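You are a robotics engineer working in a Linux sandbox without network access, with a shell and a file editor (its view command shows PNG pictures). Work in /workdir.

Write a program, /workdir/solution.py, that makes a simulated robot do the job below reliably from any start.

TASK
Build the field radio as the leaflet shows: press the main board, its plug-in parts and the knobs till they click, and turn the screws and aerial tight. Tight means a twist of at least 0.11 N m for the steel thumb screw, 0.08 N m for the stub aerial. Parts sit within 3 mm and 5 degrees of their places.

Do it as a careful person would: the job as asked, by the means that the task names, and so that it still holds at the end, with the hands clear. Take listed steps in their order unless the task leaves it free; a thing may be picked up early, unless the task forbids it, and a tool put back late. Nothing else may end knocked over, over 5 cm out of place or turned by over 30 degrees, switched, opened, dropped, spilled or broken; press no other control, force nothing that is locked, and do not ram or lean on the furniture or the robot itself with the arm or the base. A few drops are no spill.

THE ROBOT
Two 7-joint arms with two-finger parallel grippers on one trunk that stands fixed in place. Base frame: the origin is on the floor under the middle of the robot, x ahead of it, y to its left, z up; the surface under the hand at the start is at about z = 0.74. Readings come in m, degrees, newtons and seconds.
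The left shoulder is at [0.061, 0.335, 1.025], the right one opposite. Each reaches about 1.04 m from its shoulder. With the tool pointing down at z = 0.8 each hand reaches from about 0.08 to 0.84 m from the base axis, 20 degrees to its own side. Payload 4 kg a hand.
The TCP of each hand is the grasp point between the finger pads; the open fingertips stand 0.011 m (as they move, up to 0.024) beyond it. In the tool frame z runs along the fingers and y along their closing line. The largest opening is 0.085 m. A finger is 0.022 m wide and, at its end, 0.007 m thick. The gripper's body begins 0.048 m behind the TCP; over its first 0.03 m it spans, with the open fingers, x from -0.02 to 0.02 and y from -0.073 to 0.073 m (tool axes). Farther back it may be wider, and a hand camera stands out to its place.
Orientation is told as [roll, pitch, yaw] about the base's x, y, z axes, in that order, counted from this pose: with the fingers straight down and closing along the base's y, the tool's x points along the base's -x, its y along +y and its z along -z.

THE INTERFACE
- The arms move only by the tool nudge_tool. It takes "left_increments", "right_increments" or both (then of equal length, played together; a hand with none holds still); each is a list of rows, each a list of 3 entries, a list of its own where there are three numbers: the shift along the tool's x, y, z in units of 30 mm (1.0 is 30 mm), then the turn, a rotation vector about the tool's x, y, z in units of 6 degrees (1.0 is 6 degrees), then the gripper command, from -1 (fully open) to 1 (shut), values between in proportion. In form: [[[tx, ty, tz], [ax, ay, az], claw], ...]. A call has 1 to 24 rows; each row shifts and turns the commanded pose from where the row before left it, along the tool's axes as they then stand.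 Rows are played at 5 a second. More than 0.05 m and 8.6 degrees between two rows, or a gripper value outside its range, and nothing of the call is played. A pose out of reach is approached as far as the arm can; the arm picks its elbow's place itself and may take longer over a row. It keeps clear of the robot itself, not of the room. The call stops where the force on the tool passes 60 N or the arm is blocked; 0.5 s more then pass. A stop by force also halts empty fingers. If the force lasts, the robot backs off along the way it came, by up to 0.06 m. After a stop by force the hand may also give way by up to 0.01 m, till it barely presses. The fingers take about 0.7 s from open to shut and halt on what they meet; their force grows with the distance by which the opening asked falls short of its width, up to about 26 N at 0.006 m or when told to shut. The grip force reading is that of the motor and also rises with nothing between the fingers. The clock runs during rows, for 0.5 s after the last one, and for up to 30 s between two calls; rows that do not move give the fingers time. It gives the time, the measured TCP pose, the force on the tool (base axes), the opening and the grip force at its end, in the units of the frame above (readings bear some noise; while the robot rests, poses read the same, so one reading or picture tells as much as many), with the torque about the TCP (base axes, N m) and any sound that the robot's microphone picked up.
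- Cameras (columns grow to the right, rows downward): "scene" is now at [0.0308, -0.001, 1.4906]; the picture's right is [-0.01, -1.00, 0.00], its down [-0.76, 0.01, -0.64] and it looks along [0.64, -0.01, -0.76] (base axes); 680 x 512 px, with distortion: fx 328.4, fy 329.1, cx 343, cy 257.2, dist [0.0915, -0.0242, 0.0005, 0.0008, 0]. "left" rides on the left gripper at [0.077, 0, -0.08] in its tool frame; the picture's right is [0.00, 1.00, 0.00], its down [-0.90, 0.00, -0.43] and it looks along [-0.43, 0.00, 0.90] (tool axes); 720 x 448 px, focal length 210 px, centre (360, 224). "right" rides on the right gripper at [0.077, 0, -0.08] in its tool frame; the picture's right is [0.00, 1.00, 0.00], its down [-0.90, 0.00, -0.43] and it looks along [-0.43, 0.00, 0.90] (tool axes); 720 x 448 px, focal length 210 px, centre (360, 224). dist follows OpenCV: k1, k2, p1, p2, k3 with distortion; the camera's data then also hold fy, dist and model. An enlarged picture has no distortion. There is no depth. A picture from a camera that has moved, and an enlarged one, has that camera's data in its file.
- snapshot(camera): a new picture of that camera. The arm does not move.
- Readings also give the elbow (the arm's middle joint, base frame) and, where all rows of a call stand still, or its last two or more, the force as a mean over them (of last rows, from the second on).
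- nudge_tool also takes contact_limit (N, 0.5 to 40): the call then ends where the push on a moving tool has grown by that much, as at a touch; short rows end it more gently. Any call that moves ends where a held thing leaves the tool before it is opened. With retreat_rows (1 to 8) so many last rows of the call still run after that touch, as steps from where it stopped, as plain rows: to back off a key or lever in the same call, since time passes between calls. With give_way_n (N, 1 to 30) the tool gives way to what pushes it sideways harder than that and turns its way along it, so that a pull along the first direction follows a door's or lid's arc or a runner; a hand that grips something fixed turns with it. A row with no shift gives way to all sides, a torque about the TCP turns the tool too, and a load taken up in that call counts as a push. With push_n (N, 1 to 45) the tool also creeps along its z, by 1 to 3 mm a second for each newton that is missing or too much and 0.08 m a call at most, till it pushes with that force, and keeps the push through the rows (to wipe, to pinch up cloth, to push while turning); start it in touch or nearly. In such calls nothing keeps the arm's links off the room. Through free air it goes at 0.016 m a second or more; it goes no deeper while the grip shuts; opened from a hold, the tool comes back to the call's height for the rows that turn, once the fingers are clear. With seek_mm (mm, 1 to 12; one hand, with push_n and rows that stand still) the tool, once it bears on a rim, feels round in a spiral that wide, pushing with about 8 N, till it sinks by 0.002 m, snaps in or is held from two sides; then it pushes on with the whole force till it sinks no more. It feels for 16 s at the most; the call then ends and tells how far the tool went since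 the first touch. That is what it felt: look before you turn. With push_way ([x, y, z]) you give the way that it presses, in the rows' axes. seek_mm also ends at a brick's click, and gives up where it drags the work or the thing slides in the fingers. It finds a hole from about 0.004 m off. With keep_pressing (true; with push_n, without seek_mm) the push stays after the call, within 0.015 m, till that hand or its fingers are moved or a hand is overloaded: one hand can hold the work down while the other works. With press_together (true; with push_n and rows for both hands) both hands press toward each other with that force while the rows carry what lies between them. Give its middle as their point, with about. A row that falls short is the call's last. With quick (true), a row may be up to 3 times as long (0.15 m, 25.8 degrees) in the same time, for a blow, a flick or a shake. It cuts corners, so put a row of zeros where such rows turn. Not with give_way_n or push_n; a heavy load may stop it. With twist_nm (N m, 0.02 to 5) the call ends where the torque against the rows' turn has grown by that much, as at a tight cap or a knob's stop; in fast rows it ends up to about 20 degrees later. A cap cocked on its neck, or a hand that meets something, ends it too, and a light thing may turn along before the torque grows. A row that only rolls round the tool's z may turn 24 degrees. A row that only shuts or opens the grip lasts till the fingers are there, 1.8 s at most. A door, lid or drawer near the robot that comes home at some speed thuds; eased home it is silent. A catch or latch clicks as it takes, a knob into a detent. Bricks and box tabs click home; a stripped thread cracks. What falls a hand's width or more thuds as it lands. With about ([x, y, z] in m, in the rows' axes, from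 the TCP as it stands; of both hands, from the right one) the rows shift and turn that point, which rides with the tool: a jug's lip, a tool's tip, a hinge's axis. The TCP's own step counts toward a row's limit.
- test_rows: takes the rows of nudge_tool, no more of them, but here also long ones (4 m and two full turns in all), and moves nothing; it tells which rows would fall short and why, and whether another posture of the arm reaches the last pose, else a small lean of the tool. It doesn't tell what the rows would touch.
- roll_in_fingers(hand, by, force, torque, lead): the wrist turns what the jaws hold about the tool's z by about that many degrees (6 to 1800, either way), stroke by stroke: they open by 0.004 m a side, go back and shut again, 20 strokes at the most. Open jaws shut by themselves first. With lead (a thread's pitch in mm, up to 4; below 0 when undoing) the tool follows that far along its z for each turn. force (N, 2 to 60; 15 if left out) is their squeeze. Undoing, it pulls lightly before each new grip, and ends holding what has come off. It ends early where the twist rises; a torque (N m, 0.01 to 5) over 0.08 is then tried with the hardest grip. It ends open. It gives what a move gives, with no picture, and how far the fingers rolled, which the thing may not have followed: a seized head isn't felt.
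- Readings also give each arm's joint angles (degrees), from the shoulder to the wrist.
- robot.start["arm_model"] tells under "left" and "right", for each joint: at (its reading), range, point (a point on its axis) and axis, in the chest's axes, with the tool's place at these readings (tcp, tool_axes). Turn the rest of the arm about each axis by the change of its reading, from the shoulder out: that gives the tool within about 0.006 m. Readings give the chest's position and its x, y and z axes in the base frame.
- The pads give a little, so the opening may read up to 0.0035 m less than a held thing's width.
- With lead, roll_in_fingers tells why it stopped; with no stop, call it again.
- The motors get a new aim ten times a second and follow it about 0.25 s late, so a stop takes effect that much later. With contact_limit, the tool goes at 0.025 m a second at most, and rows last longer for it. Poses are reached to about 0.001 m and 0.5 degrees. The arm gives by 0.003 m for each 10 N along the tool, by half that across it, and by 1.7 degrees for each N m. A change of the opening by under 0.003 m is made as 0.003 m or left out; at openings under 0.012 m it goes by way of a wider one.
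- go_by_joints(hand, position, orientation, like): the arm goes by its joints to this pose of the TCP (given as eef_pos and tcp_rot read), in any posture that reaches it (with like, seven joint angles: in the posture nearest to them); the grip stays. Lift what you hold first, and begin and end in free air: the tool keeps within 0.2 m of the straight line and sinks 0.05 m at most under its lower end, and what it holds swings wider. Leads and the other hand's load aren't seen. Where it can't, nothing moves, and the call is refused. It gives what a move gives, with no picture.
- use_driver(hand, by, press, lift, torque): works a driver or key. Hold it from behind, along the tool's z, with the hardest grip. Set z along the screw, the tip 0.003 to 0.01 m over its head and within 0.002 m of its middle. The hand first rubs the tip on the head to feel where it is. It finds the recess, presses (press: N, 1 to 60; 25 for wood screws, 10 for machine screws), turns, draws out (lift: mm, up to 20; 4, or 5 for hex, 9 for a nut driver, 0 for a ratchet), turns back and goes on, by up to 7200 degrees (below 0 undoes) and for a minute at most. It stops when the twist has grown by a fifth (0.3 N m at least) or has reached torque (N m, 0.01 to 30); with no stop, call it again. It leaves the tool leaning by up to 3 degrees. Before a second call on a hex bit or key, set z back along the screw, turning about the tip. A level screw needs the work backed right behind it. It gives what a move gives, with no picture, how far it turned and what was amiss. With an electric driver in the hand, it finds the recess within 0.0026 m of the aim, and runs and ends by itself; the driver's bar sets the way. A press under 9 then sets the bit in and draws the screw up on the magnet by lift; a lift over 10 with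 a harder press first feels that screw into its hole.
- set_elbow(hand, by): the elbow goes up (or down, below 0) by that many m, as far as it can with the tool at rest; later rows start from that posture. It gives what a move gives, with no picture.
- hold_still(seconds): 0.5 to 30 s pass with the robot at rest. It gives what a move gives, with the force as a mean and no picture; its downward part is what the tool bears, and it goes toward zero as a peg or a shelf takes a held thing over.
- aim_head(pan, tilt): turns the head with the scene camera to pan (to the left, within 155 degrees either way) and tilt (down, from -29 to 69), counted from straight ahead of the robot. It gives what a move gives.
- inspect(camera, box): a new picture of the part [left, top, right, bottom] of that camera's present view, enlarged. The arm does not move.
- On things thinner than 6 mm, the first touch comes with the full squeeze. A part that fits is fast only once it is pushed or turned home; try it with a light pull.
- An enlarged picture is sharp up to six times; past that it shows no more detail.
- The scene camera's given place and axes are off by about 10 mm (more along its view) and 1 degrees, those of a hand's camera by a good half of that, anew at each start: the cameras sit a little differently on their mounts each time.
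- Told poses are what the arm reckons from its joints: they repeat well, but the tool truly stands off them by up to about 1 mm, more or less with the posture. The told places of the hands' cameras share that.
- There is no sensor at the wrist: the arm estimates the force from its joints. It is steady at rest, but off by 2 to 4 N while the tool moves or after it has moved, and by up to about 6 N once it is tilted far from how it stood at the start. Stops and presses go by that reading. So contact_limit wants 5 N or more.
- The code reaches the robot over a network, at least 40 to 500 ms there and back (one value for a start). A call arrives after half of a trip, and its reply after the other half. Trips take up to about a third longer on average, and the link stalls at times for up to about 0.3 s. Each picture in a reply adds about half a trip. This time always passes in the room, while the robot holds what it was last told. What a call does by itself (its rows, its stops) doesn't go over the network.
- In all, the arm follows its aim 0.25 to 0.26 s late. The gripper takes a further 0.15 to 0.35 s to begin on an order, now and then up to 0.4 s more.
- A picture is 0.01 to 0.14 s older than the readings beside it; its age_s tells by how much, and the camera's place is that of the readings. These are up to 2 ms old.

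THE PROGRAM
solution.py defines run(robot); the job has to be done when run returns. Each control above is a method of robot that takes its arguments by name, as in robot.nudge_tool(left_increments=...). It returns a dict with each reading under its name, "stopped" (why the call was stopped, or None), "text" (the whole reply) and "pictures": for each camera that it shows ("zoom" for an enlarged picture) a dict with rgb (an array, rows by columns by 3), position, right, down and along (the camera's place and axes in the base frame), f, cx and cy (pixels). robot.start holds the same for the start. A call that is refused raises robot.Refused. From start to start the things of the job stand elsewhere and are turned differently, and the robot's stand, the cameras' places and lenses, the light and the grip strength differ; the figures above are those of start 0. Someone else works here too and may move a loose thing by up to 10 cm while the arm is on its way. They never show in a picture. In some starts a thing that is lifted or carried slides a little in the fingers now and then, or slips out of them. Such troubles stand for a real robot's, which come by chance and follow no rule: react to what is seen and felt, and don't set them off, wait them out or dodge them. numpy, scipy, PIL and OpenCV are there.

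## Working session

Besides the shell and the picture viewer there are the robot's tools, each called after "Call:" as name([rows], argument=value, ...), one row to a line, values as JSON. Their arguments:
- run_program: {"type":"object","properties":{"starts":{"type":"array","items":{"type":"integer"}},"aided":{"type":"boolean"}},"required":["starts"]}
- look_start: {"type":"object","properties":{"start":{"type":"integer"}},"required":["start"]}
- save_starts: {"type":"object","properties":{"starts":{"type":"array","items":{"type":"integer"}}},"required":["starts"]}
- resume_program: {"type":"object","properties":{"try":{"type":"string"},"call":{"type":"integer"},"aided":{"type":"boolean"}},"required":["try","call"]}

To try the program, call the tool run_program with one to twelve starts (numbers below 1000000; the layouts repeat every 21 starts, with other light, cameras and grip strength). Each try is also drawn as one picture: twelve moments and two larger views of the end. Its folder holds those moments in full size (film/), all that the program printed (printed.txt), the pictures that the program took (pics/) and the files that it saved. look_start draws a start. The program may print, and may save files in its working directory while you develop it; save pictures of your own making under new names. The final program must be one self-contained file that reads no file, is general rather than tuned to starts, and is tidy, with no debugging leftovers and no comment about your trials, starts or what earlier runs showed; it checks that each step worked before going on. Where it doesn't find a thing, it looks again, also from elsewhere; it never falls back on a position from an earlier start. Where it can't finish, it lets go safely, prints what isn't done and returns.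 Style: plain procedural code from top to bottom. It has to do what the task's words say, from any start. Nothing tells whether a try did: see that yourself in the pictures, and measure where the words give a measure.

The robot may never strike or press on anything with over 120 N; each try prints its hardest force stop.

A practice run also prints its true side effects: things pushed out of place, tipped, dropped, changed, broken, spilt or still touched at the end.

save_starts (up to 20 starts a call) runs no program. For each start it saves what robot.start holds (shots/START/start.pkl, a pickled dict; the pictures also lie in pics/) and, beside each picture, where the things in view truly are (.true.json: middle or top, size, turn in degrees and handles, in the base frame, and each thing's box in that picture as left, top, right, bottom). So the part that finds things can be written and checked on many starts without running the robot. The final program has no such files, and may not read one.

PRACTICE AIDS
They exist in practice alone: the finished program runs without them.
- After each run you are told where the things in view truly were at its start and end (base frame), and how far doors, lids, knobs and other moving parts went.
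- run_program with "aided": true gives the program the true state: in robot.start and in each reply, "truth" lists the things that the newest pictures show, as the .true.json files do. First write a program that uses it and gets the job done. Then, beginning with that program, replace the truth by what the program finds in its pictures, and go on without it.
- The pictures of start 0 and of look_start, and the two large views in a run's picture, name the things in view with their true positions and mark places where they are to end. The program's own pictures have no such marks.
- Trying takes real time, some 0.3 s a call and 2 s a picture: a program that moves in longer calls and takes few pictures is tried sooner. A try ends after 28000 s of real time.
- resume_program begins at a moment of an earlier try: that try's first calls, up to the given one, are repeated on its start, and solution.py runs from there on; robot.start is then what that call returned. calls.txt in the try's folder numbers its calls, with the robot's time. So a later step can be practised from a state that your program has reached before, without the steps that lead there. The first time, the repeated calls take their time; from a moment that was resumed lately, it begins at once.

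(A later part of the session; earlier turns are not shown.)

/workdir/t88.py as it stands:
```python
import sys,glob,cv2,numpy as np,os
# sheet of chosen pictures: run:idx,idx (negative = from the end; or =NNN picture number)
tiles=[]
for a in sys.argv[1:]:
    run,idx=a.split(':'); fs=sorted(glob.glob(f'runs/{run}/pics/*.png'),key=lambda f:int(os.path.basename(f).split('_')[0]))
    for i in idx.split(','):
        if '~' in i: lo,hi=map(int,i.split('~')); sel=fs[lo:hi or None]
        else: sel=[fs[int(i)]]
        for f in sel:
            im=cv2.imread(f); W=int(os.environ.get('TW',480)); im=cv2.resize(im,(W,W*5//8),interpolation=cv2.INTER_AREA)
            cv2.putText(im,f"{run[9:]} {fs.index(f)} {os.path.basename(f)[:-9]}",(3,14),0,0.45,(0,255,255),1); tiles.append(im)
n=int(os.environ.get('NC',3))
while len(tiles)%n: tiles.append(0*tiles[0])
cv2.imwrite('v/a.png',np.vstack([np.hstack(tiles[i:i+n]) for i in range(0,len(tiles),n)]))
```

```bash
cd /workdir && TW=380 NC=5 python t88.py 027_start2118:193~233
```

```text
(no output)
```

View /workdir/v/a.png

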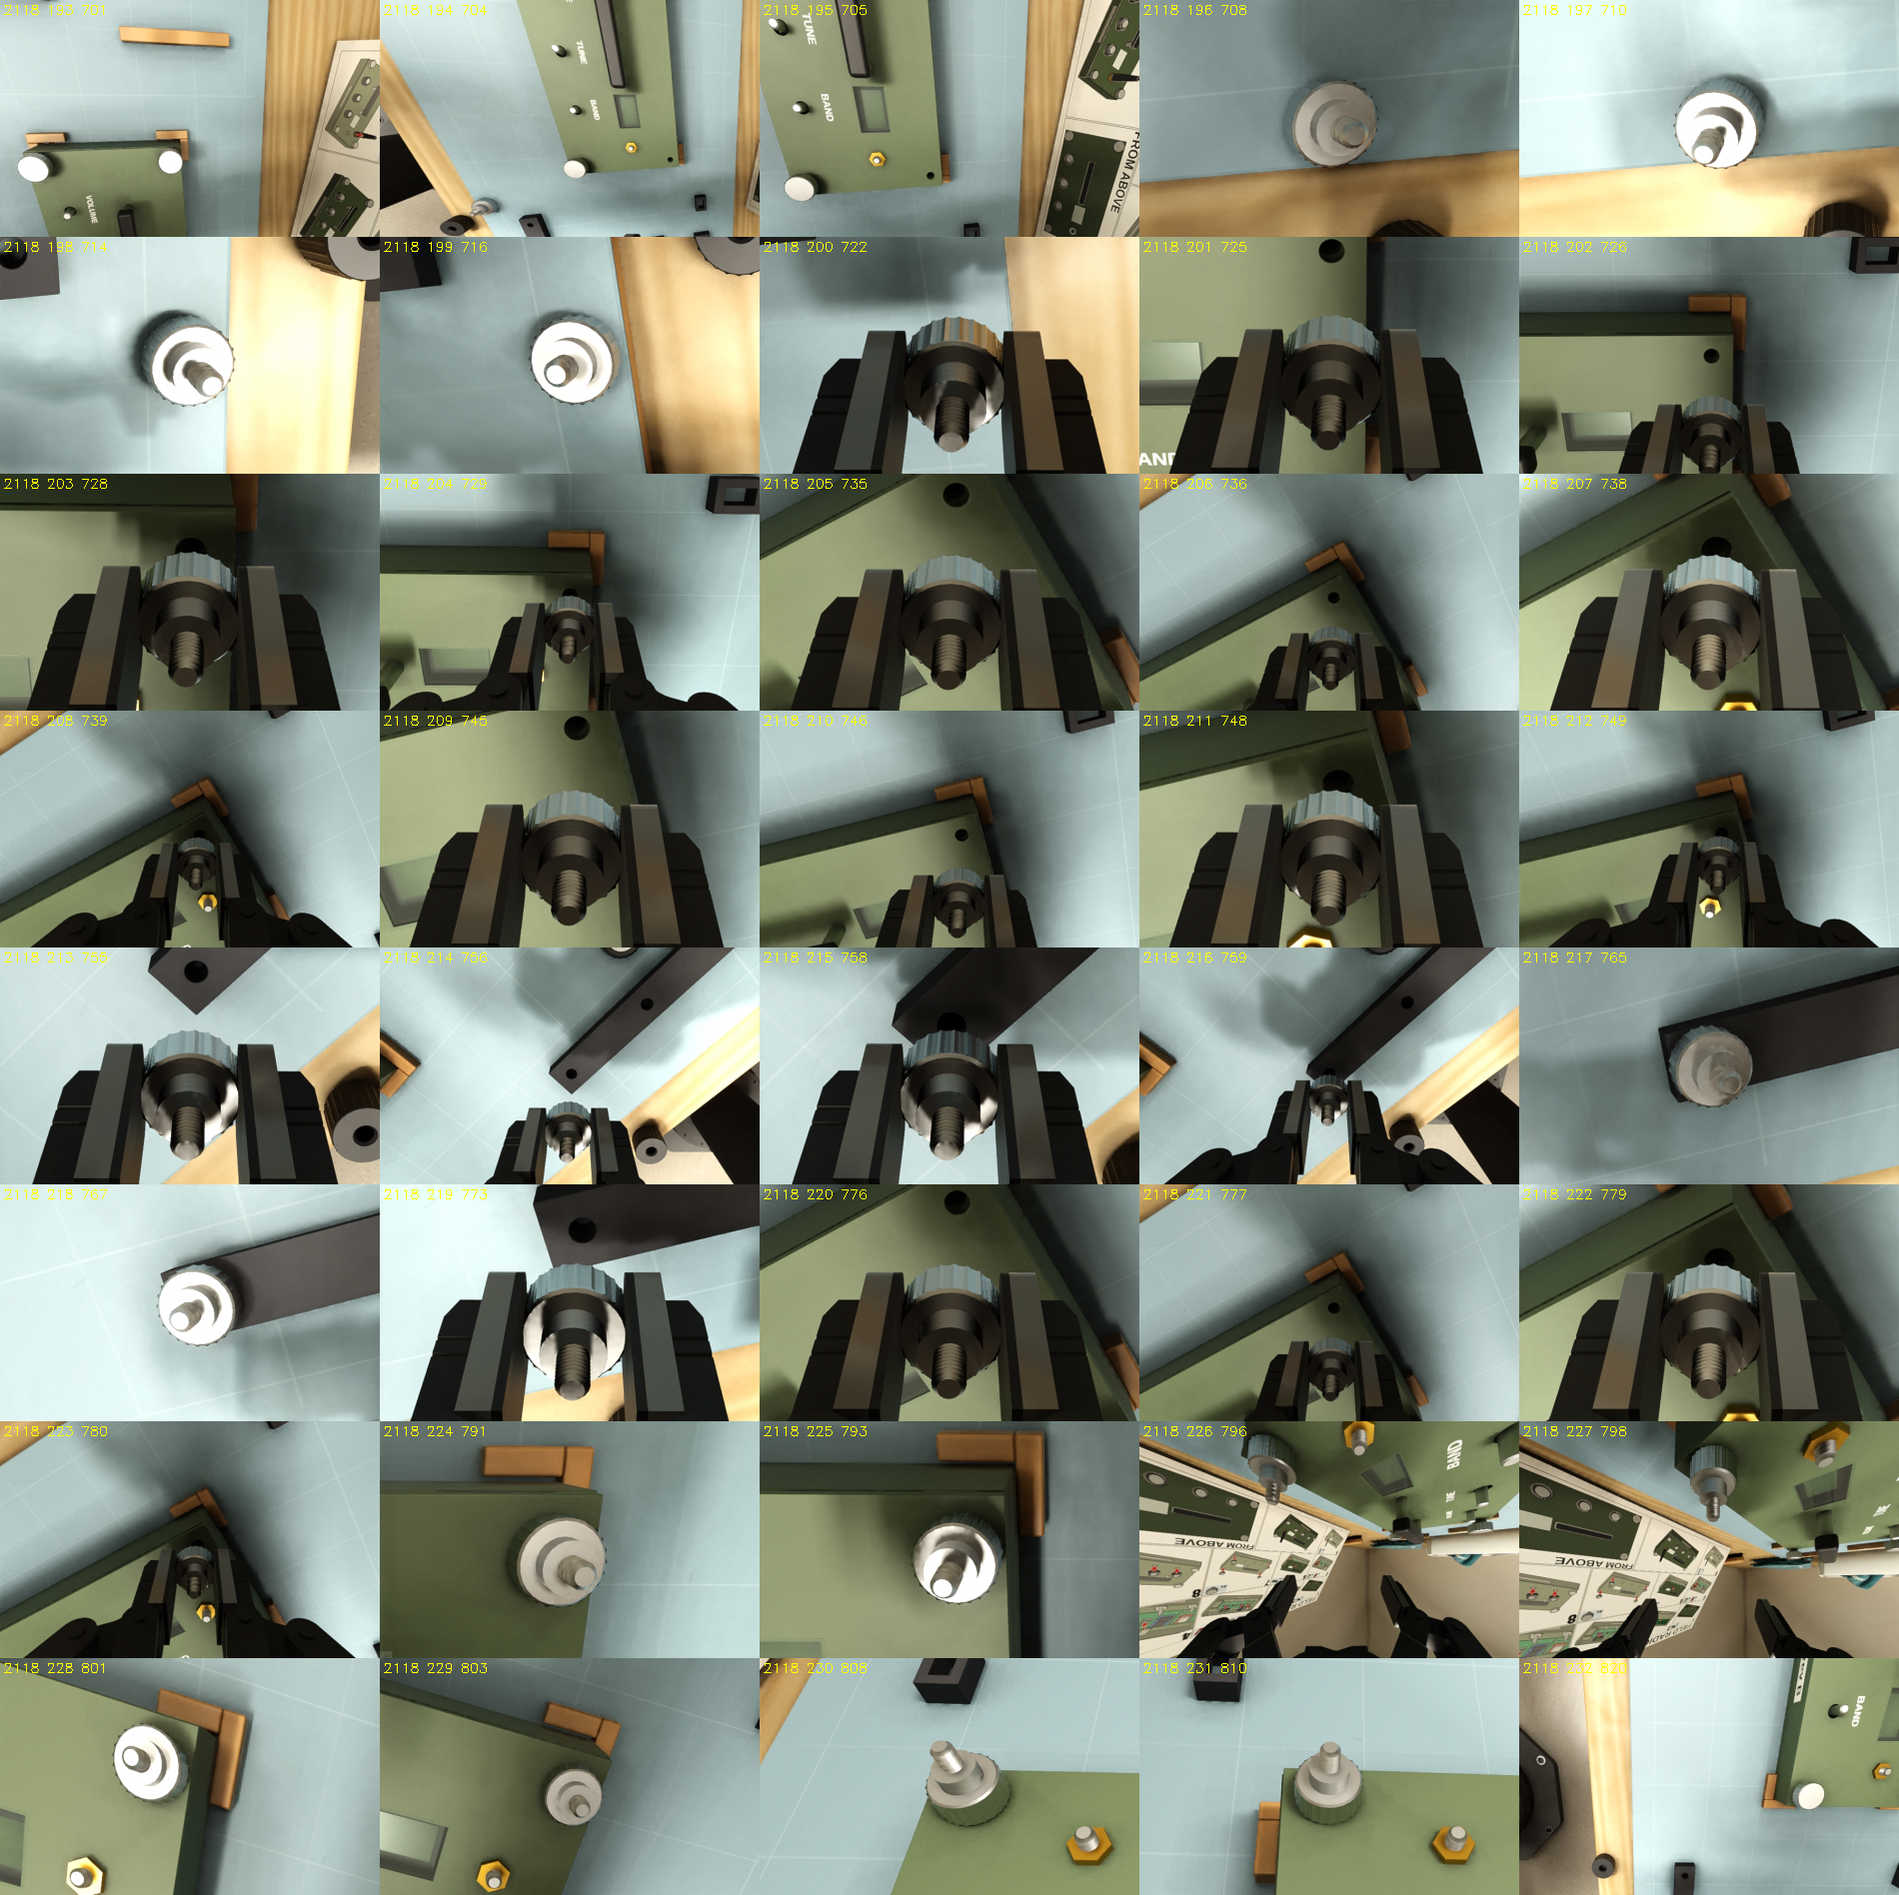

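```bash
cd /workdir && sed -n 95,305p src/d_search.py
```

```text
        outward = unit(across) * (1.0 * inside[1] - inside[0])[:, None]
        lengths = m['spacing'] * np.linalg.norm(across, axis=1)
        outline = lengths * (inside[0] != inside[1])
        lengths = outline + (lengths - outline) * min(1, 0.8 * outline.sum() / (np.sum(lengths - outline) + 1))
        areas = visible_faces(m, eye) * (2 * m['spacing']) ** 2
        ribs = areas * m['ribbed']
        count = int(np.clip(1.6 * m['size'].max(), 44, 300))
        i, j, k, n = spread_over(lengths, count), spread_over(ribs, 12), spread_over(outline, count // 2), spread_over(areas, count)
        colour = np.unique(m['materials'], return_inverse=True)[1]
        parts = [(point[i], tangent[i], 0, lengths.sum() / len(i)),
                 (m['faces'][j, 0], Z, BINS, 3 * ribs.sum() / np.sqrt(areas.sum()) / len(j)),
                 (point[k] + 3 * outward[k], 0, 2 * BINS, 0.4 * outline.sum() / len(k)),
                 (m['dots'], 0, 2 * BINS + 1, 6.0 * ~hidden_by(m, m['dots'], eye) * (SIGHTS[sight, 2] > 0.3)),
                 (m['faces'][n, 0], 0, 2 * BINS + 2 + colour[n], 3 * np.sqrt(areas.sum()) / count)]
        columns = [(p, np.zeros_like(p) + way, np.zeros(len(p), int) + layer, np.zeros(len(p), np.float32) + np.float32(weight))
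                   for p, way, layer, weight in parts]
        m['aspects'][sight] = [np.concatenate(column) for column in zip(*columns)]
    return m['aspects'][sight]


def blank(view, solids, T, margin=0.0):
    """Marks the pixels that these solids cover as telling nothing."""
    for s in solids:
        outline = cv2.convexHull(project(view, apply(T, s['hull'].points)).clip(-9999, 9999).round().astype(np.int32))
        cv2.fillConvexPoly(view['mask'], outline, 1)
        cv2.polylines(view['mask'], [outline], True, 1, int(2 * margin) + 1)


def scale_at(view, point):
    """Pixels per mm."""
    return view['f'] / max(apply(inverse(view['pose']), point)[2], 30)


def edge_maps(image, width):
    """For each of some directions, how clear an edge runs within width pixels; then the same for a grain of many lines."""
    gx, gy = (cv2.Sobel(cv2.GaussianBlur(image, (0, 0), 0.6), -1, *d, scale=1 / 8) for d in ((1, 0), (0, 1)))
    xx, xy, yy = (np.einsum('ijk,ijk->ij', a, b) for a, b in ((gx, gx), (gx, gy), (gy, gy)))
    a = np.arange(BINS, dtype=np.float32)[:, None, None] * np.float32(np.pi / BINS)
    across = np.sqrt((yy * np.cos(a) ** 2 - xy * np.sin(2 * a) + xx * np.sin(a) ** 2).clip(0))
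    contrast = np.square((across - np.roll(across, BINS // 2, 0)).clip(0) / (image.mean(2) + 30))
    disc = cv2.getStructuringElement(cv2.MORPH_ELLIPSE, (width, width))
    maps = [cv2.dilate(c / (c + 0.05 ** 2), disc) for c in contrast]
    grain = [cv2.blur(c / (c + 0.02 ** 2), (7, 7)) for c in contrast]
    return [e - 0.2 - 0.5 * cv2.blur(e, (3 * width + 8,) * 2) for e in maps] + [(3 * g - 0.5).clip(max=1) for g in grain]


def dot_map(image, scale, width):
    """How clear a small round spot lies within width pixels."""
    level = np.log(cv2.GaussianBlur(image.mean(2), (0, 0), 0.55 * scale) + 30)
    xx, xy, yy = (cv2.Sobel(level, -1, *d, scale=scale ** 2 / 4) for d in ((2, 0), (1, 1), (0, 2)))
    weaker = np.square((np.abs(xx + yy) / 2 - np.hypot((xx - yy) / 2, xy)).clip(0))
    return cv2.dilate(weaker / (weaker + 0.05 ** 2), np.ones((width, width))) - 0.3


def corner_map(image):
    """Where edges of several directions meet, as they do on things but not in the wood's grain."""
    level = np.log(cv2.GaussianBlur(image, (0, 0), 0.6) + 30)
    gx, gy = (cv2.Sobel(level, -1, *d, scale=1 / 8) for d in ((1, 0), (0, 1)))
    xx, xy, yy = (cv2.GaussianBlur(np.sum(a * b, 2), (0, 0), 4) for a, b in ((gx, gx), (gx, gy), (gy, gy)))
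    weaker = np.sqrt(((xx + yy) / 2 - np.hypot((xx - yy) / 2, xy)).clip(0))
    return (weaker / 0.025 - 0.5).clip(-0.5, 1.5)


def window(view, corner, size, zoom):
    """Part of a picture, made smaller: its colours, the brightness round them, and which pixels tell something."""
    layers = np.dstack([view['rgb'], view['around']])
    (left, top), (w, h) = corner, np.round(size / zoom).astype(int)
    place = np.float32([[1, 0, -left], [0, 1, -top]])
    part = cv2.resize(cv2.warpAffine(layers, place, (w, h), flags=cv2.INTER_NEAREST, borderMode=cv2.BORDER_REPLICATE),
                      tuple(size), interpolation=cv2.INTER_AREA).astype(np.float32)
    mask = cv2.warpAffine(view['mask'], place, (w, h), flags=cv2.INTER_NEAREST, borderValue=1)
    return np.ascontiguousarray(part[..., :3]), part[..., 3], cv2.resize(mask, tuple(size)) == 0


def oddness(m, poses):
    """From 0 where a model lies in a way that is usual for it, to 1 far from any such way."""
    tilt = angle_between(poses[:, :3, 2], Z)
    return (np.abs(tilt[:, None] - m['usual']).min(1) / 45).clip(max=1)


def scores(views, m, poses, offsets=np.zeros((1, 3)), slack=0.5):
    """How well each of the poses, moved by each of the offsets, accounts for the pictures, within some slack (mm)."""
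    total = np.zeros((len(poses), len(offsets)), np.float32)
    middle = apply(poses, m['middle']).mean(0)
    for view in views:
        zoom = min(1.0, max(2.0 if m['ribbed'].any() else 1.0, 1 / slack) / scale_at(view, middle))
        sights, which = np.unique((unit(apply(inverse(poses), view['pose'][:3, 3]) - m['middle']) @ SIGHTS.T).argmax(1), return_inverse=True)
        points, ways, layers, weights = (np.array(a)[which] for a in zip(*(aspect(m, sight) for sight in sights)))
        uv = project(view, apply(poses, points))
        along = project(view, apply(poses, points + ways)) - uv
        layers = layers + np.round(np.arctan2(along[..., 1], along[..., 0]) / np.pi * BINS).astype(int) % BINS
        moves = np.round((project(view, middle + offsets) - project(view, middle)) * zoom).astype(int)
        margin = (np.abs(moves).max() + 8) / zoom
        uv = uv.clip(-margin, np.add(view['mask'].shape[::-1], margin))
        corner = np.floor(uv.min((0, 1)) - margin)
        w, h = size = np.ceil((uv.max((0, 1)) + margin - corner) * zoom).astype(int)
        rgb, around, telling = window(view, corner, size, zoom)
        scale = zoom * scale_at(view, middle)
        width = 2 * round(slack * scale) + 1
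        colours = colour_maps(rgb, around, view['cast'], np.unique(m['materials']))
        halo = -np.max(colours, 0).clip(0)
        maps = (np.array(edge_maps(rgb, width) + [halo, dot_map(rgb, scale, width)] + colours, np.float32) * telling).ravel()
        u, v = np.moveaxis(((uv - corner + 0.5) * zoom).astype(int), -1, 0)
        cells = (layers * h + v) * w + u
        steps, which = np.unique(moves @ (1, w), return_inverse=True)
        total += np.stack([np.einsum('ij,ij->i', maps.take(cells + step), weights) for step in steps], 1)[:, which]
    return total / len(views) * (1 - 0.15 * oddness(m, poses))[:, None]


def apart(m, A, poses):
    """How far a model's corners lie apart at two poses, on average, after allowing for its symmetry."""
    points = m['corners'][::1 + len(m['corners']) // 12]
    twins = apply(A @ spin(np.arange(m['fold']) * 360 / m['fold']), points)
    return np.linalg.norm(apply(poses, points)[..., None, :, :] - twins, axis=-1).mean(-1).min(-1)


def best_of(views, m, poses, offsets, slack, count, distinct):
    """The best few poses of a search, no two of them alike."""
    table = scores(views, m, poses, offsets, slack)
    i, j = np.unravel_index(np.argsort(-table, axis=None)[:60 * count], table.shape)
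    found, kept = pose(offsets[j]) @ poses[i], []
    while len(found) and len(kept) < count:
        kept.append(found[0])
        found = found[apart(m, found[0], found) > distinct]
    return np.array(kept)


def polish(views, m, poses, spread):
    """Fits the model from each of the poses; gives the best fit and its score."""
    fits = np.array([refine(views, m, T, spread, (1.6, 1, 0.6)) for T in poses])
    merit = np.mean([scores([view], m, fits, grid(span(1, 0.5), span(1, 0.5), [0])).max(1) for view in views], 0)
    return fits[merit.argmax()], merit.max()


def laid_down(m, ups, step):
    """The model with each of these directions pointing up, turned in steps, its middle over the origin and its lowest point on z = 0."""
    poses = (spin(np.arange(0, 360, step))[:, None] @ swing(ups, Z) @ pose(-m['middle'])).reshape(-1, 4, 4)
    return pose(-np.outer(apply(poses, m['corners'])[..., 2].min(1), Z)) @ poses


def attitudes(m, upright=False):
    """Every way the model may lie, evenly spaced."""
    ups = grid(*[range(-2, 3)] * 3)
    ups = unit(ups[(np.abs(ups).max(1) == 2) & (np.degrees(np.arctan2(ups[:, 1], ups[:, 0])) % 360 < 360 / m['fold'])])
    if m['fold'] == ROUND:
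        ups = apply(turn(np.outer(np.arange(0, 181, 15), Y)), Z)
    return laid_down(m, Z[None] if upright else ups, 15 if m['size'][0] < 100 else 3)


def views_of(views, point, count=2):
    """The views that show the surroundings of a point best, each from a place of its own."""
    def worth(view):
        return shown(view, project(view, point + grid(span(16, 8), span(16, 8), [0]))).sum() * scale_at(view, point) ** 0.1

    chosen = []
    for view in sorted(views, key=worth, reverse=True):
        if worth(view) > 8 and all(gap(view['pose'], other['pose'])[0] > 5 for other in chosen):
            chosen.append(view)
    return chosen[:count]


def plan_view(views, material, height, lowest=-1.5, cell=2.0):
    """From above: how much each place at this height looks like a material; 0 where it wasn't seen."""
    corner, size = PLAN_CORNER, (PLAN_SIZE[0] // 2, PLAN_SIZE[1] // 2)
    total, seen = np.zeros((2, *size), np.float32)
    ground = np.array([(0, 0), (0, 100), (100, 0), (100, 100)], np.float32)
    for view in views:
        if 'colours' not in view:
            zoom = min(1.0, 0.8 / view['scale'])
            rgb, around, _ = window(view, (0, 0), np.round(np.multiply(view['mask'].shape[::-1], zoom)).astype(int), zoom)
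            view['colours'] = dict(zip(MATERIALS, np.float16(colour_maps(rgb, around, view['cast'], MATERIALS))))
            view['colours']['corners'] = corner_map(rgb)
        likely = cv2.resize(np.float32(view['colours'][material]).clip(lowest), view['mask'].shape[::-1])
        near = view['pose'][:3, 3] + view['pose'][:3, 2] * 100
        spots = ground + np.float32((near[:2] - corner) / cell - 50)
        uv = project(view, np.c_[corner + cell * spots, np.full(4, height)])
        to_plan = cv2.getPerspectiveTransform(np.float32(uv), spots[:, ::-1].copy())
        telling = np.float32(view['mask'] == 0)
        total += cv2.warpPerspective(likely * telling, to_plan, size[::-1])
        seen += cv2.warpPerspective(telling, to_plan, size[::-1])
    return total / np.maximum(seen, 1)


def peaks(plan, width, count, least=0.1):
    """The cells where a plan, evened out over some width, is highest."""
    even = cv2.GaussianBlur(plan.clip(0), (0, 0), width / 3)
    top = np.argwhere((even == cv2.dilate(even, np.ones((int(width) | 1,) * 2, np.uint8))) & (even > least))
    return top[np.argsort(-even[tuple(top.T)])[:count]]


def home_in(views, m, T, reach):
    """The pose of a large upright thing that stands within reach (mm) of T, and its score."""
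    for step in (reach / 7, max(1.0, reach / 20), 1.0):
        ray = unit(T[:3, 3] - views[0]['pose'][:3, 3])
        poses = (pose(np.outer(span(min(8 * step, 20), min(2 * step, 5)), ray))[:, None] @ T @ spin(span(1.8 * step, 0.6 * step))).reshape(-1, 4, 4)
        found = best_of(views, m, poses, grid(span(7 * step, step), span(7 * step, step), [0]), step, 4, 2)
        T = found[0]
    return polish(views, m, found, (3, 3, 5, 2, 2, 2))


def find_tipped(views, m, spot):
    """The pose of a large flat thing that has come to lie askew near a spot, and its score."""
    tips = turn(np.r_[grid(span(12, 12), span(12, 12), [0]), 24 * np.array([X, -X])])
    poses = (pose(spot + np.outer(span(12, 12), Z))[:, None, None] @ spin(np.arange(0, 360, 6))[:, None] @ tips @ pose(-m['middle']))
    found = best_of(views[:2], m, poses.reshape(-1, 4, 4), grid(span(48, 6), span(48, 6), [0]), 5, 3, 20)
    for step in (3, 1.5):
        tips = about(turn(grid(span(3 * step, 1.5 * step), span(3 * step, 1.5 * step), span(step, step))), m['middle'])
        poses = pose(np.outer(span(2 * step, 2 * step), Z))[:, None, None] @ found[:, None] @ tips
        found = best_of(views, m, poses.reshape(-1, 4, 4), grid(span(3 * step, step), span(3 * step, step), [0]), step, 3, 2 * step)
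    rolled = (found[:, None] @ about(turn(np.outer(span(10, 5), X)), m['middle'])).reshape(-1, 4, 4)
    return polish(views, m, [best_fit(views, m, rolled, (5, 5, 8, 8, 8, 3), (3, 2, 1.2, 0.8, 0.5))], (1, 1, 1, 1, 1, 1))
```

```bash
cd /workdir && cat src/g_plan.py
```

```text
# ---------------------------------------------------------------- planning how to take a thing to its place

# Where each thing may be pinched: the middle, the closing line, the width, and how poor a hold that is.
PINCHES = {
    'board': [((5, 0, 6), Y, 17.7, 0)],
    'lid': [((-5, 10, 30), Y, 12.2, 0)],
    'display': [((0, 0, 13), Y, 22, 0), ((0, 0, 13), X, 34, 0), ((0, 0, 7.8), Y, 28, 1.5), ((0, 0, 7.8), X, 38, 1.5)],
    'processor': [((0, -12, 13), X, 18, 5), ((0, 0, 7.8), Y, 40, 1), ((0, 0, 7.8), X, 24, 1)],
    'tuner': [((0, 0, 12.5), Y, 18, 0), ((0, 0, 12.5), X, 14.7, 0), ((0, 0, 7.8), Y, 30, 1.5), ((0, 0, 7.8), X, 21, 1.5)],
    'crystal': [((0, 0, 11.5), Y, 21, 0), ((0, 0, 11.5), X, 13, 0), ((0, 0, 8), Z, 16, 2)],
    'buzzer': [((0, 0, 12.3), apply(spin(way), Y), 15, 0) for way in (0, 30, 60)] + [((0, 0, 9), Y, 15, 0.7)],
    'battery': [((0, 0, 12), Y, 48, 0), ((0, 0, 12), X, 26, 0), ((0, 0, 9), Z, 18, 0.5)],
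    'shield': [((0, 0, 13), Y, 40, 0), ((0, 0, 13), X, 30, 0)],
    'screw': [((0, 0, 20), Y, 20, 0)],
    'knob': [((0, 0, 8), Y, 22.3, 0)],
    'aerial': [((0, 0, 37), Y, 14, 0)]}
STEEPEST = {'screw': 12, 'aerial': 12, 'lid': 12, 'board': 22, 'buzzer': 25}
TORQUES = {'screw': 0.16, 'aerial': 0.12}
TIGHT, ROOMY = 7, 14
REGRIP = 5.0
SHOVE = 10


def grips_by(m, pinches):
    """Tool poses in a thing's frame that pinch it cleanly, with their widths and costs."""
    points = np.vstack([m['edges'][:, 0], m['corners']])
    pitches = np.r_[np.arange(0, 360, 10), 175, 185]
    across, depth = grid((-5, -2.5, 0, 2.5, 5), (2, 3.5, 5, 8)).T
    grips, widths, costs = [], [], []
    for middle, line, width, cost in pinches:
        tip = fingertip(width)
        frames = (pose(middle) @ swing(Y, line) @ turn(np.outer(pitches, Y)))[:, None] @ spin([0, 180])
        for frame in frames.reshape(-1, 4, 4):
            tools = frame @ pose(np.c_[across, 0 * depth, depth - tip])
            x, y, z = np.moveaxis(apply(inverse(tools), points), -1, 0)
            clean = ~np.any((np.abs(x) < 12) & (z < tip + 0.8) & (np.abs(y) > width / 2 + 0.4) | (z < -45), 1)
            grips.extend(tools[clean])
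            widths.extend([width] * clean.sum())
            costs.extend((cost + 0.4 * (across / 5) ** 2 + 9 / depth ** 2)[clean])
    return np.array(grips), np.array(widths), np.array(costs)


@functools.cache
def grips_of(kind):
    return grips_by(MODELS[kind], PINCHES[kind])


def twins_of(m, T):
    return T @ spin(np.arange(m['fold']) * 360 / m['fold'])


def ways_to_rest(kind):
    """The directions of a thing's frame that point up when it lies at rest."""
    if kind in UPRIGHT:
        return Z[None]
    if kind in ('screw', 'aerial', 'knob', 'buzzer'):
        return np.array([X, -X, Z, -Z][:{'screw': 2, 'aerial': 3}.get(kind, 4)])
    m = MODELS[kind]
    planes = planes_of(ConvexHull(m['corners']))
    steady = np.ones(len(planes), bool)
    for weight in m['faces'][:, 0].mean(0) + np.r_[np.eye(3), -np.eye(3)] * 1.5:
        feet = weight - (planes @ np.r_[weight, 1])[:, None] * planes[:, :3]
        steady &= depth_in(planes, feet) > -0.01
    return -planes[steady | (kind == 'crystal') & (np.abs(planes[:, :2]).max(1) > 0.999), :3]


def free_spots(job, thing):
    """Places along the mat with room for a thing and the fingers round it."""
    level, relief = job['mat'][2, 3], relief_of(job, thing)
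    radius = np.linalg.norm(thing['model']['size'][:2]) / 2
    room = cv2.distanceTransform(np.uint8(relief < level + 1), cv2.DIST_L2, 5)
    bare = cv2.distanceTransform(np.uint8((relief > level - 1) & job['bare mat']), cv2.DIST_L2, 5) > radius + 10
    merit = np.where(bare, room.clip(max=radius + 60), 0) - 0.1 * np.abs(np.arange(PLAN_SIZE[0]) + PLAN_CORNER[0] - 600)[:, None]
    spots = []
    for first in range(0, PLAN_SIZE[1], 125):
        band = merit[:, first:first + 125]
        cell = np.add(np.unravel_index(band.argmax(), band.shape), (0, first))
        if bare[tuple(cell)] and room[tuple(cell)] > radius + 12:
            spots.append(np.r_[PLAN_CORNER + cell, level])
    return np.reshape(spots, (-1, 3))


def laid_out(job, thing, ups):
    """The poses of a thing on the free spots, with one of these directions of its frame pointing up."""
    return (pose(free_spots(job, thing))[:, None] @ laid_down(thing['model'], ups, 30)).reshape(-1, 4, 4)


def resting_places(job, thing):
    """Poses on the mat, or for screws in the bar, where a thing can be put down for a new grip."""
    kind, relief = thing['kind'], relief_of(job, thing)
    holes = [T for T in perches(job, kind) if relief[cells_of(apply(T, rod(22, 0, 0)))].max() < T[2, 3] + 10]
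    places = np.concatenate([laid_out(job, thing, ways_to_rest(kind)), *(twins_of(thing['model'], T) for T in holes)])
    for point in job['spoilt']:
        places = places[np.linalg.norm(places[:, :3, 3] - point, axis=1) > 40]
    return places


def leaned(hand, tools):
    """Tool poses tipped about their fingertips toward the shoulder, as far as the arm's length demands."""
    for _ in range(3):
        arm = arm_of(hand, shift(z=25) @ tools)
        angle = np.degrees((np.linalg.norm(arm, axis=-1) - REACH + 2).clip(0) / WRIST)
        tools = about(turn(unit(np.cross(tools[..., :3, 2], arm)) * angle[..., None]), apply(tools, 20 * Z)) @ tools
    return tools


def askew(kind, grips, leeway):
    """How ill these grips serve to press or turn a thing home."""
    tilt = angle_between(grips[:, :3, 2], -Z)
    cost = np.where(tilt < STEEPEST.get(kind, 60) + leeway, (tilt / 32) ** 2, np.inf)
    if kind in TORQUES:
        x, _, z = apply(inverse(grips), PINCHES[kind][0][0]).T
        cost += 0.4 * tilt + 0.5 * x ** 2 + 0.2 * np.abs(z - 19)
    return cost


def strain(job, hand, tools, margin=0):
    """How awkward these tool poses are for an arm, the more so within a margin of its limits; infinite where it can't take them."""
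    lean, roll, lifted = lean_of(tools), np.abs(roll_of(hand, tools)), shift(z=25) @ tools
    spare = REACH - np.linalg.norm(arm_of(hand, lifted), axis=1)
    cost = (lean / 32) ** 2 + (roll / 150) ** 4 + 0.3 * (spare < 12) + 2 * (np.minimum(spare, ROLL - roll) < margin)
    cost[(lean > 61) | ~in_reach(hand, tools) | ~in_reach(hand, lifted)] = np.inf
    for T in job['beyond'][hand]:
        alike = np.sum(tools[:, :3, :3] * T[:3, :3], (1, 2)) > 2.85
        cost[alike & (np.linalg.norm(tools[:, :3, 3] - T[:3, 3], axis=1) < 120)] = np.inf
    return cost


def picking(job, hand, tools):
    """Tool poses for a pick, leaned at need, and their costs; a lean that tips the closing line is the worse."""
    tipped = leaned(hand, tools)
    angle, skew = (angle_between(tipped[:, :3, axis], tools[:, :3, axis]) for axis in (2, 1))
    return tipped, strain(job, hand, tipped) + np.where(angle < 20, 0.4 * angle + 0.6 * skew, np.inf)


def room_round(job, thing):
    """The relief without a thing, padded by several margins, and the thing's own."""
    relief = relief_of(job, thing)
    room = {by: padded(relief, by) for by in range(4)}
    room['own'] = np.zeros_like(relief)
    if thing['pose'] is not None:
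        np.maximum.at(room['own'], *imprint(thing['model'], thing['pose']))
    return room


def crowding(room, tools, widths, descending):
    """0 where the fingers have room to spare at these poses, more the less they have, infinite where they don't fit."""
    def clear(i, *checks):
        for relief, part, spare, margin in checks:
            i = i.copy()
            for width in np.unique(widths[i]):
                j = i & (widths == width)
                i[j] = clearance(room[relief], apply(tools[j], gripper_points(width + spare)[part])) > margin
        return i

    fits = clear(np.ones(len(tools), bool), (0, 0, 0, 0.3), (0, 0, TIGHT, 0.3), (1, 1, TIGHT, 0))
    safe = clear(fits, (1, 0, 0, 0.8), (1, 0, TIGHT, 0.8), (3, 1, TIGHT, 1.5))
    roomy = clear(safe, (2, 0, ROOMY, 1.3), (3, 1, ROOMY, 3), *[('own', 0, ROOMY, 0.5)] * int(descending))
    fits = roomy | clear(fits & ~roomy, *[('own', 0, TIGHT, 0.5)] * int(descending))
    return np.select([roomy, safe & fits, fits], [0, 1, 5], np.inf)


def cheapest_route(table, costs, resting):
    """The (station, hand, grip) entries along the cheapest way from a start to a seat, and its cost.

    The table's stations are the starts, then a slice of resting places, then the seats.
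    """
    onward = np.where(np.arange(len(table)) < resting.stop, np.inf, 0).astype(np.float32)
    direct = finish = table[resting.stop:].min(0) + costs
    for regrips in range(4):
        total = table[:resting.start] + finish
        if regrips == 3 or total.min() < REGRIP * (regrips + 1):
            break
        onward[resting] = REGRIP + (table[resting] + finish).min((1, 2), initial=np.inf)
        finish = np.minimum(direct, (table[resting] + onward[resting, None, None]).min(0, initial=np.inf) + costs)
    station, hand, grip = np.unravel_index(total.argmin(), total.shape)
    route = [(station, hand, grip)]
    while np.isfinite(total.min()) and len(route) < 10:
        station = (table[:, hand, grip] + onward).argmin()
        route.append((station, hand, grip))
        if station >= resting.stop:
            break
        hand, grip = np.unravel_index((table[station] + finish).argmin(), finish.shape)
        route.append((station, hand, grip))
    return route, total.min()


def plan_by(job, thing, room, rests, seats, hand):
    """The best first move of a way from where a thing is to one of the seats, resting on the way at need."""
    kind = thing['kind']
    grips, widths, costs = grips_of(kind)
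    holding = thing['pose'] is None
    if holding:
        count = len(grips) * (len(rests) > 0)
        grips = np.concatenate([inverse(job['held'][hand][1])[None], grips[:count]])
        widths, costs = np.r_[round(opening_of(job, hand)), widths[:count]], np.r_[0, costs[:count]]
    first = pose()[None] if holding else twins_of(thing['model'], thing['pose'])
    stations, resting = np.concatenate([first, rests, seats]), slice(len(first), len(first) + len(rests))
    seating = askew(kind, grips, 8 * (holding & (np.arange(len(grips)) == 0)))
    detour = gap(stations, tool_of(job, hand) if holding else first[0])[0] + gap(stations, seats[0])[0]
    table = np.full((len(stations), 2, len(grips)), np.inf, np.float32)
    for (s, station), (h, name) in itertools.product(enumerate(stations), enumerate(HANDS)):
        g = (grips[:, :3, 2] @ station[2, :3] < -0.48) & (np.isfinite(seating) | (s < resting.stop))
        if s >= resting.start:
            table[s, h, g] = strain(job, name, station @ grips[g], 4) + (detour[s] / 1500 if s < resting.stop else seating[g])
        elif not holding:
            tools, table[s, h, g] = picking(job, name, station @ grips[g])
            if hand:
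                table[s, h, g] += gap(tools, tool_of(job, name))[1].clip(max=90) / 90 if name == hand else 2
    checked = np.zeros(table.shape, bool)
    if holding:
        table[resting.stop:, :, 0] *= 0.5
        table[:, 1 - HANDS.index(hand), 0] = np.inf
        table[0, HANDS.index(hand), 0] = 0
        checked[0] = True
    while True:
        route, cost = cheapest_route(table, np.float32(costs), resting)
        if not np.isfinite(cost):
            return {'cost': np.inf}
        if all(checked[entry] for entry in route):
            break
        for s, h, g in route:
            if not checked[s, h, g]:
                alike = np.sum(grips[:, :3, :3] * grips[g, :3, :3], (1, 2)) > 2.85
                g = np.flatnonzero(alike & ~checked[s, h] & np.isfinite(table[s, h]))
                tools = leaned(HANDS[h], stations[s] @ grips[g]) if s < resting.start else stations[s] @ grips[g]
                table[s, h, g] += crowding(room, tools, widths[g], s < resting.start)
                checked[s, h, g] = True
    (start, h, g), (end, _, _) = route[:2]
    tool = leaned(HANDS[h], stations[start] @ grips[g])
    log('route', kind, round(float(cost), 1), [(HANDS[h], stations[s, :3, 3].round().tolist(), round(float(lean_of(stations[s] @ grips[g])))) for s, h, g in route]) #dev
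    return {'cost': cost, 'hand': HANDS[h], 'tool': tool, 'grip': grips[g], 'width': widths[g],
            'start': stations[start], 'goal': stations[end], 'seated': end >= resting.stop, 'rough': False}


def plan_roughly(job, thing, room, hand):
    """A level pinch across the whole of a hemmed-in thing, which serves only to move it to a free spot."""
    corners, T, pinches = thing['model']['corners'], thing['pose'], []
    for line in apply(inverse(pose(axes=T[:3, :3])) @ spin(np.arange(0, 180, 12)), Y):
        along = corners @ line
        near, far = corners[along < along.min() + 1].mean(0), corners[along > along.max() - 1].mean(0)
        pinches.append(((near + far) / 2, line, round(np.ptp(along)), (angle_between(far - near, line) / 10) ** 2))
    grips, widths, costs = grips_by(thing['model'], [pinch for pinch in pinches if pinch[2] < 70])
    places, plans = laid_out(job, thing, T[2:3, :3]), [{'cost': np.inf}]
    for name in HANDS * (len(places) > 0):
        tools, cost = picking(job, name, T @ grips)
        cost += costs + 2 * (name != hand)
        i = np.argsort(cost)[:min(3000, np.isfinite(cost).sum())]
        cost[i] += crowding(room, tools[i], widths[i], True)
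        for g in i[np.argsort(cost[i])[:1]]:
            onward = strain(job, name, places @ grips[g]) + crowding(room, places @ grips[g], np.full(len(places), widths[g]), False)
            plans.append({'cost': cost[g] + onward.min(), 'hand': name, 'tool': tools[g], 'grip': grips[g], 'width': widths[g],
                          'start': T, 'goal': places[onward.argmin()], 'seated': False, 'rough': True})
    log('route', thing['kind'], 'ROUGH', [(round(p['cost'], 1), p.get('width')) for p in plans], [(plan['hand'], plan['goal'][:3, 3].round().tolist(), round(float(lean_of(plan['tool'])))) for plan in plans[1:]]) #dev
    return min(plans, key=lambda plan: plan['cost'])


def plan_shove(job, thing, room):
    """A level push with the shut fingers that gives a hemmed-in thing more room; its stroke is None where no push would help."""
    skin, middle = apply(thing['pose'], thing['model']['faces'][:, 0]), middle_of(thing)
    free = cv2.distanceTransform(np.uint8((room[0] < skin[:, 2].min() + 4) & job['bench']), cv2.DIST_L2, 5)
    fingers, plans = np.vstack(gripper_points(0)), []
    for axes, hand in itertools.product(spin(np.arange(0, 360, 15)) @ DOWN, HANDS):
        way = axes[:3, 1]
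        along = (skin - middle) @ way
        tools, cost = picking(job, hand, pose(middle + np.outer(np.linspace(along.min() - 10, 0, 8), way) + fingertip(0) * Z) @ axes)
        lift = 1.5 - clearance(room[1], apply(tools, fingers)).min()
        touched = along[skin[:, 2] > middle[2] + lift + 2]
        gain = (free[cells_of(middle + SHOVE * way)] - free[cells_of(middle)]) * (len(touched) > 5)
        plans.append({'cost': cost[0] - gain, 'hand': hand, 'tool': shift(z=lift) @ tools[0],
                      'stroke': way * (SHOVE + 3 + touched.min() - along.min()) if gain > 3 and np.isfinite(cost[0]) else None})
    log('route', thing['kind'], 'SHOVE', [(p['hand'], round(p['cost'], 1), p['tool'][:3, 3].round(1), p['stroke']) for p in sorted(plans, key=lambda p: p['cost'])[:1]]) #dev
    return min(plans, key=lambda plan: plan['cost'])


def plan_for(job, thing, seats, hand=None):
    """How to go on with a thing that lies loose or is held by the hand."""
    room = room_round(job, thing)
    plan = plan_by(job, thing, room, np.zeros((0, 4, 4)), seats, hand)
    if plan['cost'] > REGRIP + 4:
        plan = plan_by(job, thing, room, resting_places(job, thing), seats, hand)
    if not np.isfinite(plan['cost']):
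        if thing['pose'] is None:
            forget_setbacks(job)
            raise Trouble(f"there is no way to bring the {thing['kind']} to its place")
        plan = plan_roughly(job, thing, room, hand)
    if not np.isfinite(plan['cost']):
        return plan_shove(job, thing, room)
    plan['spare'] = TIGHT if crowding(room, plan['tool'][None], plan['width'][None], True)[0] else ROOMY
    return plan
```

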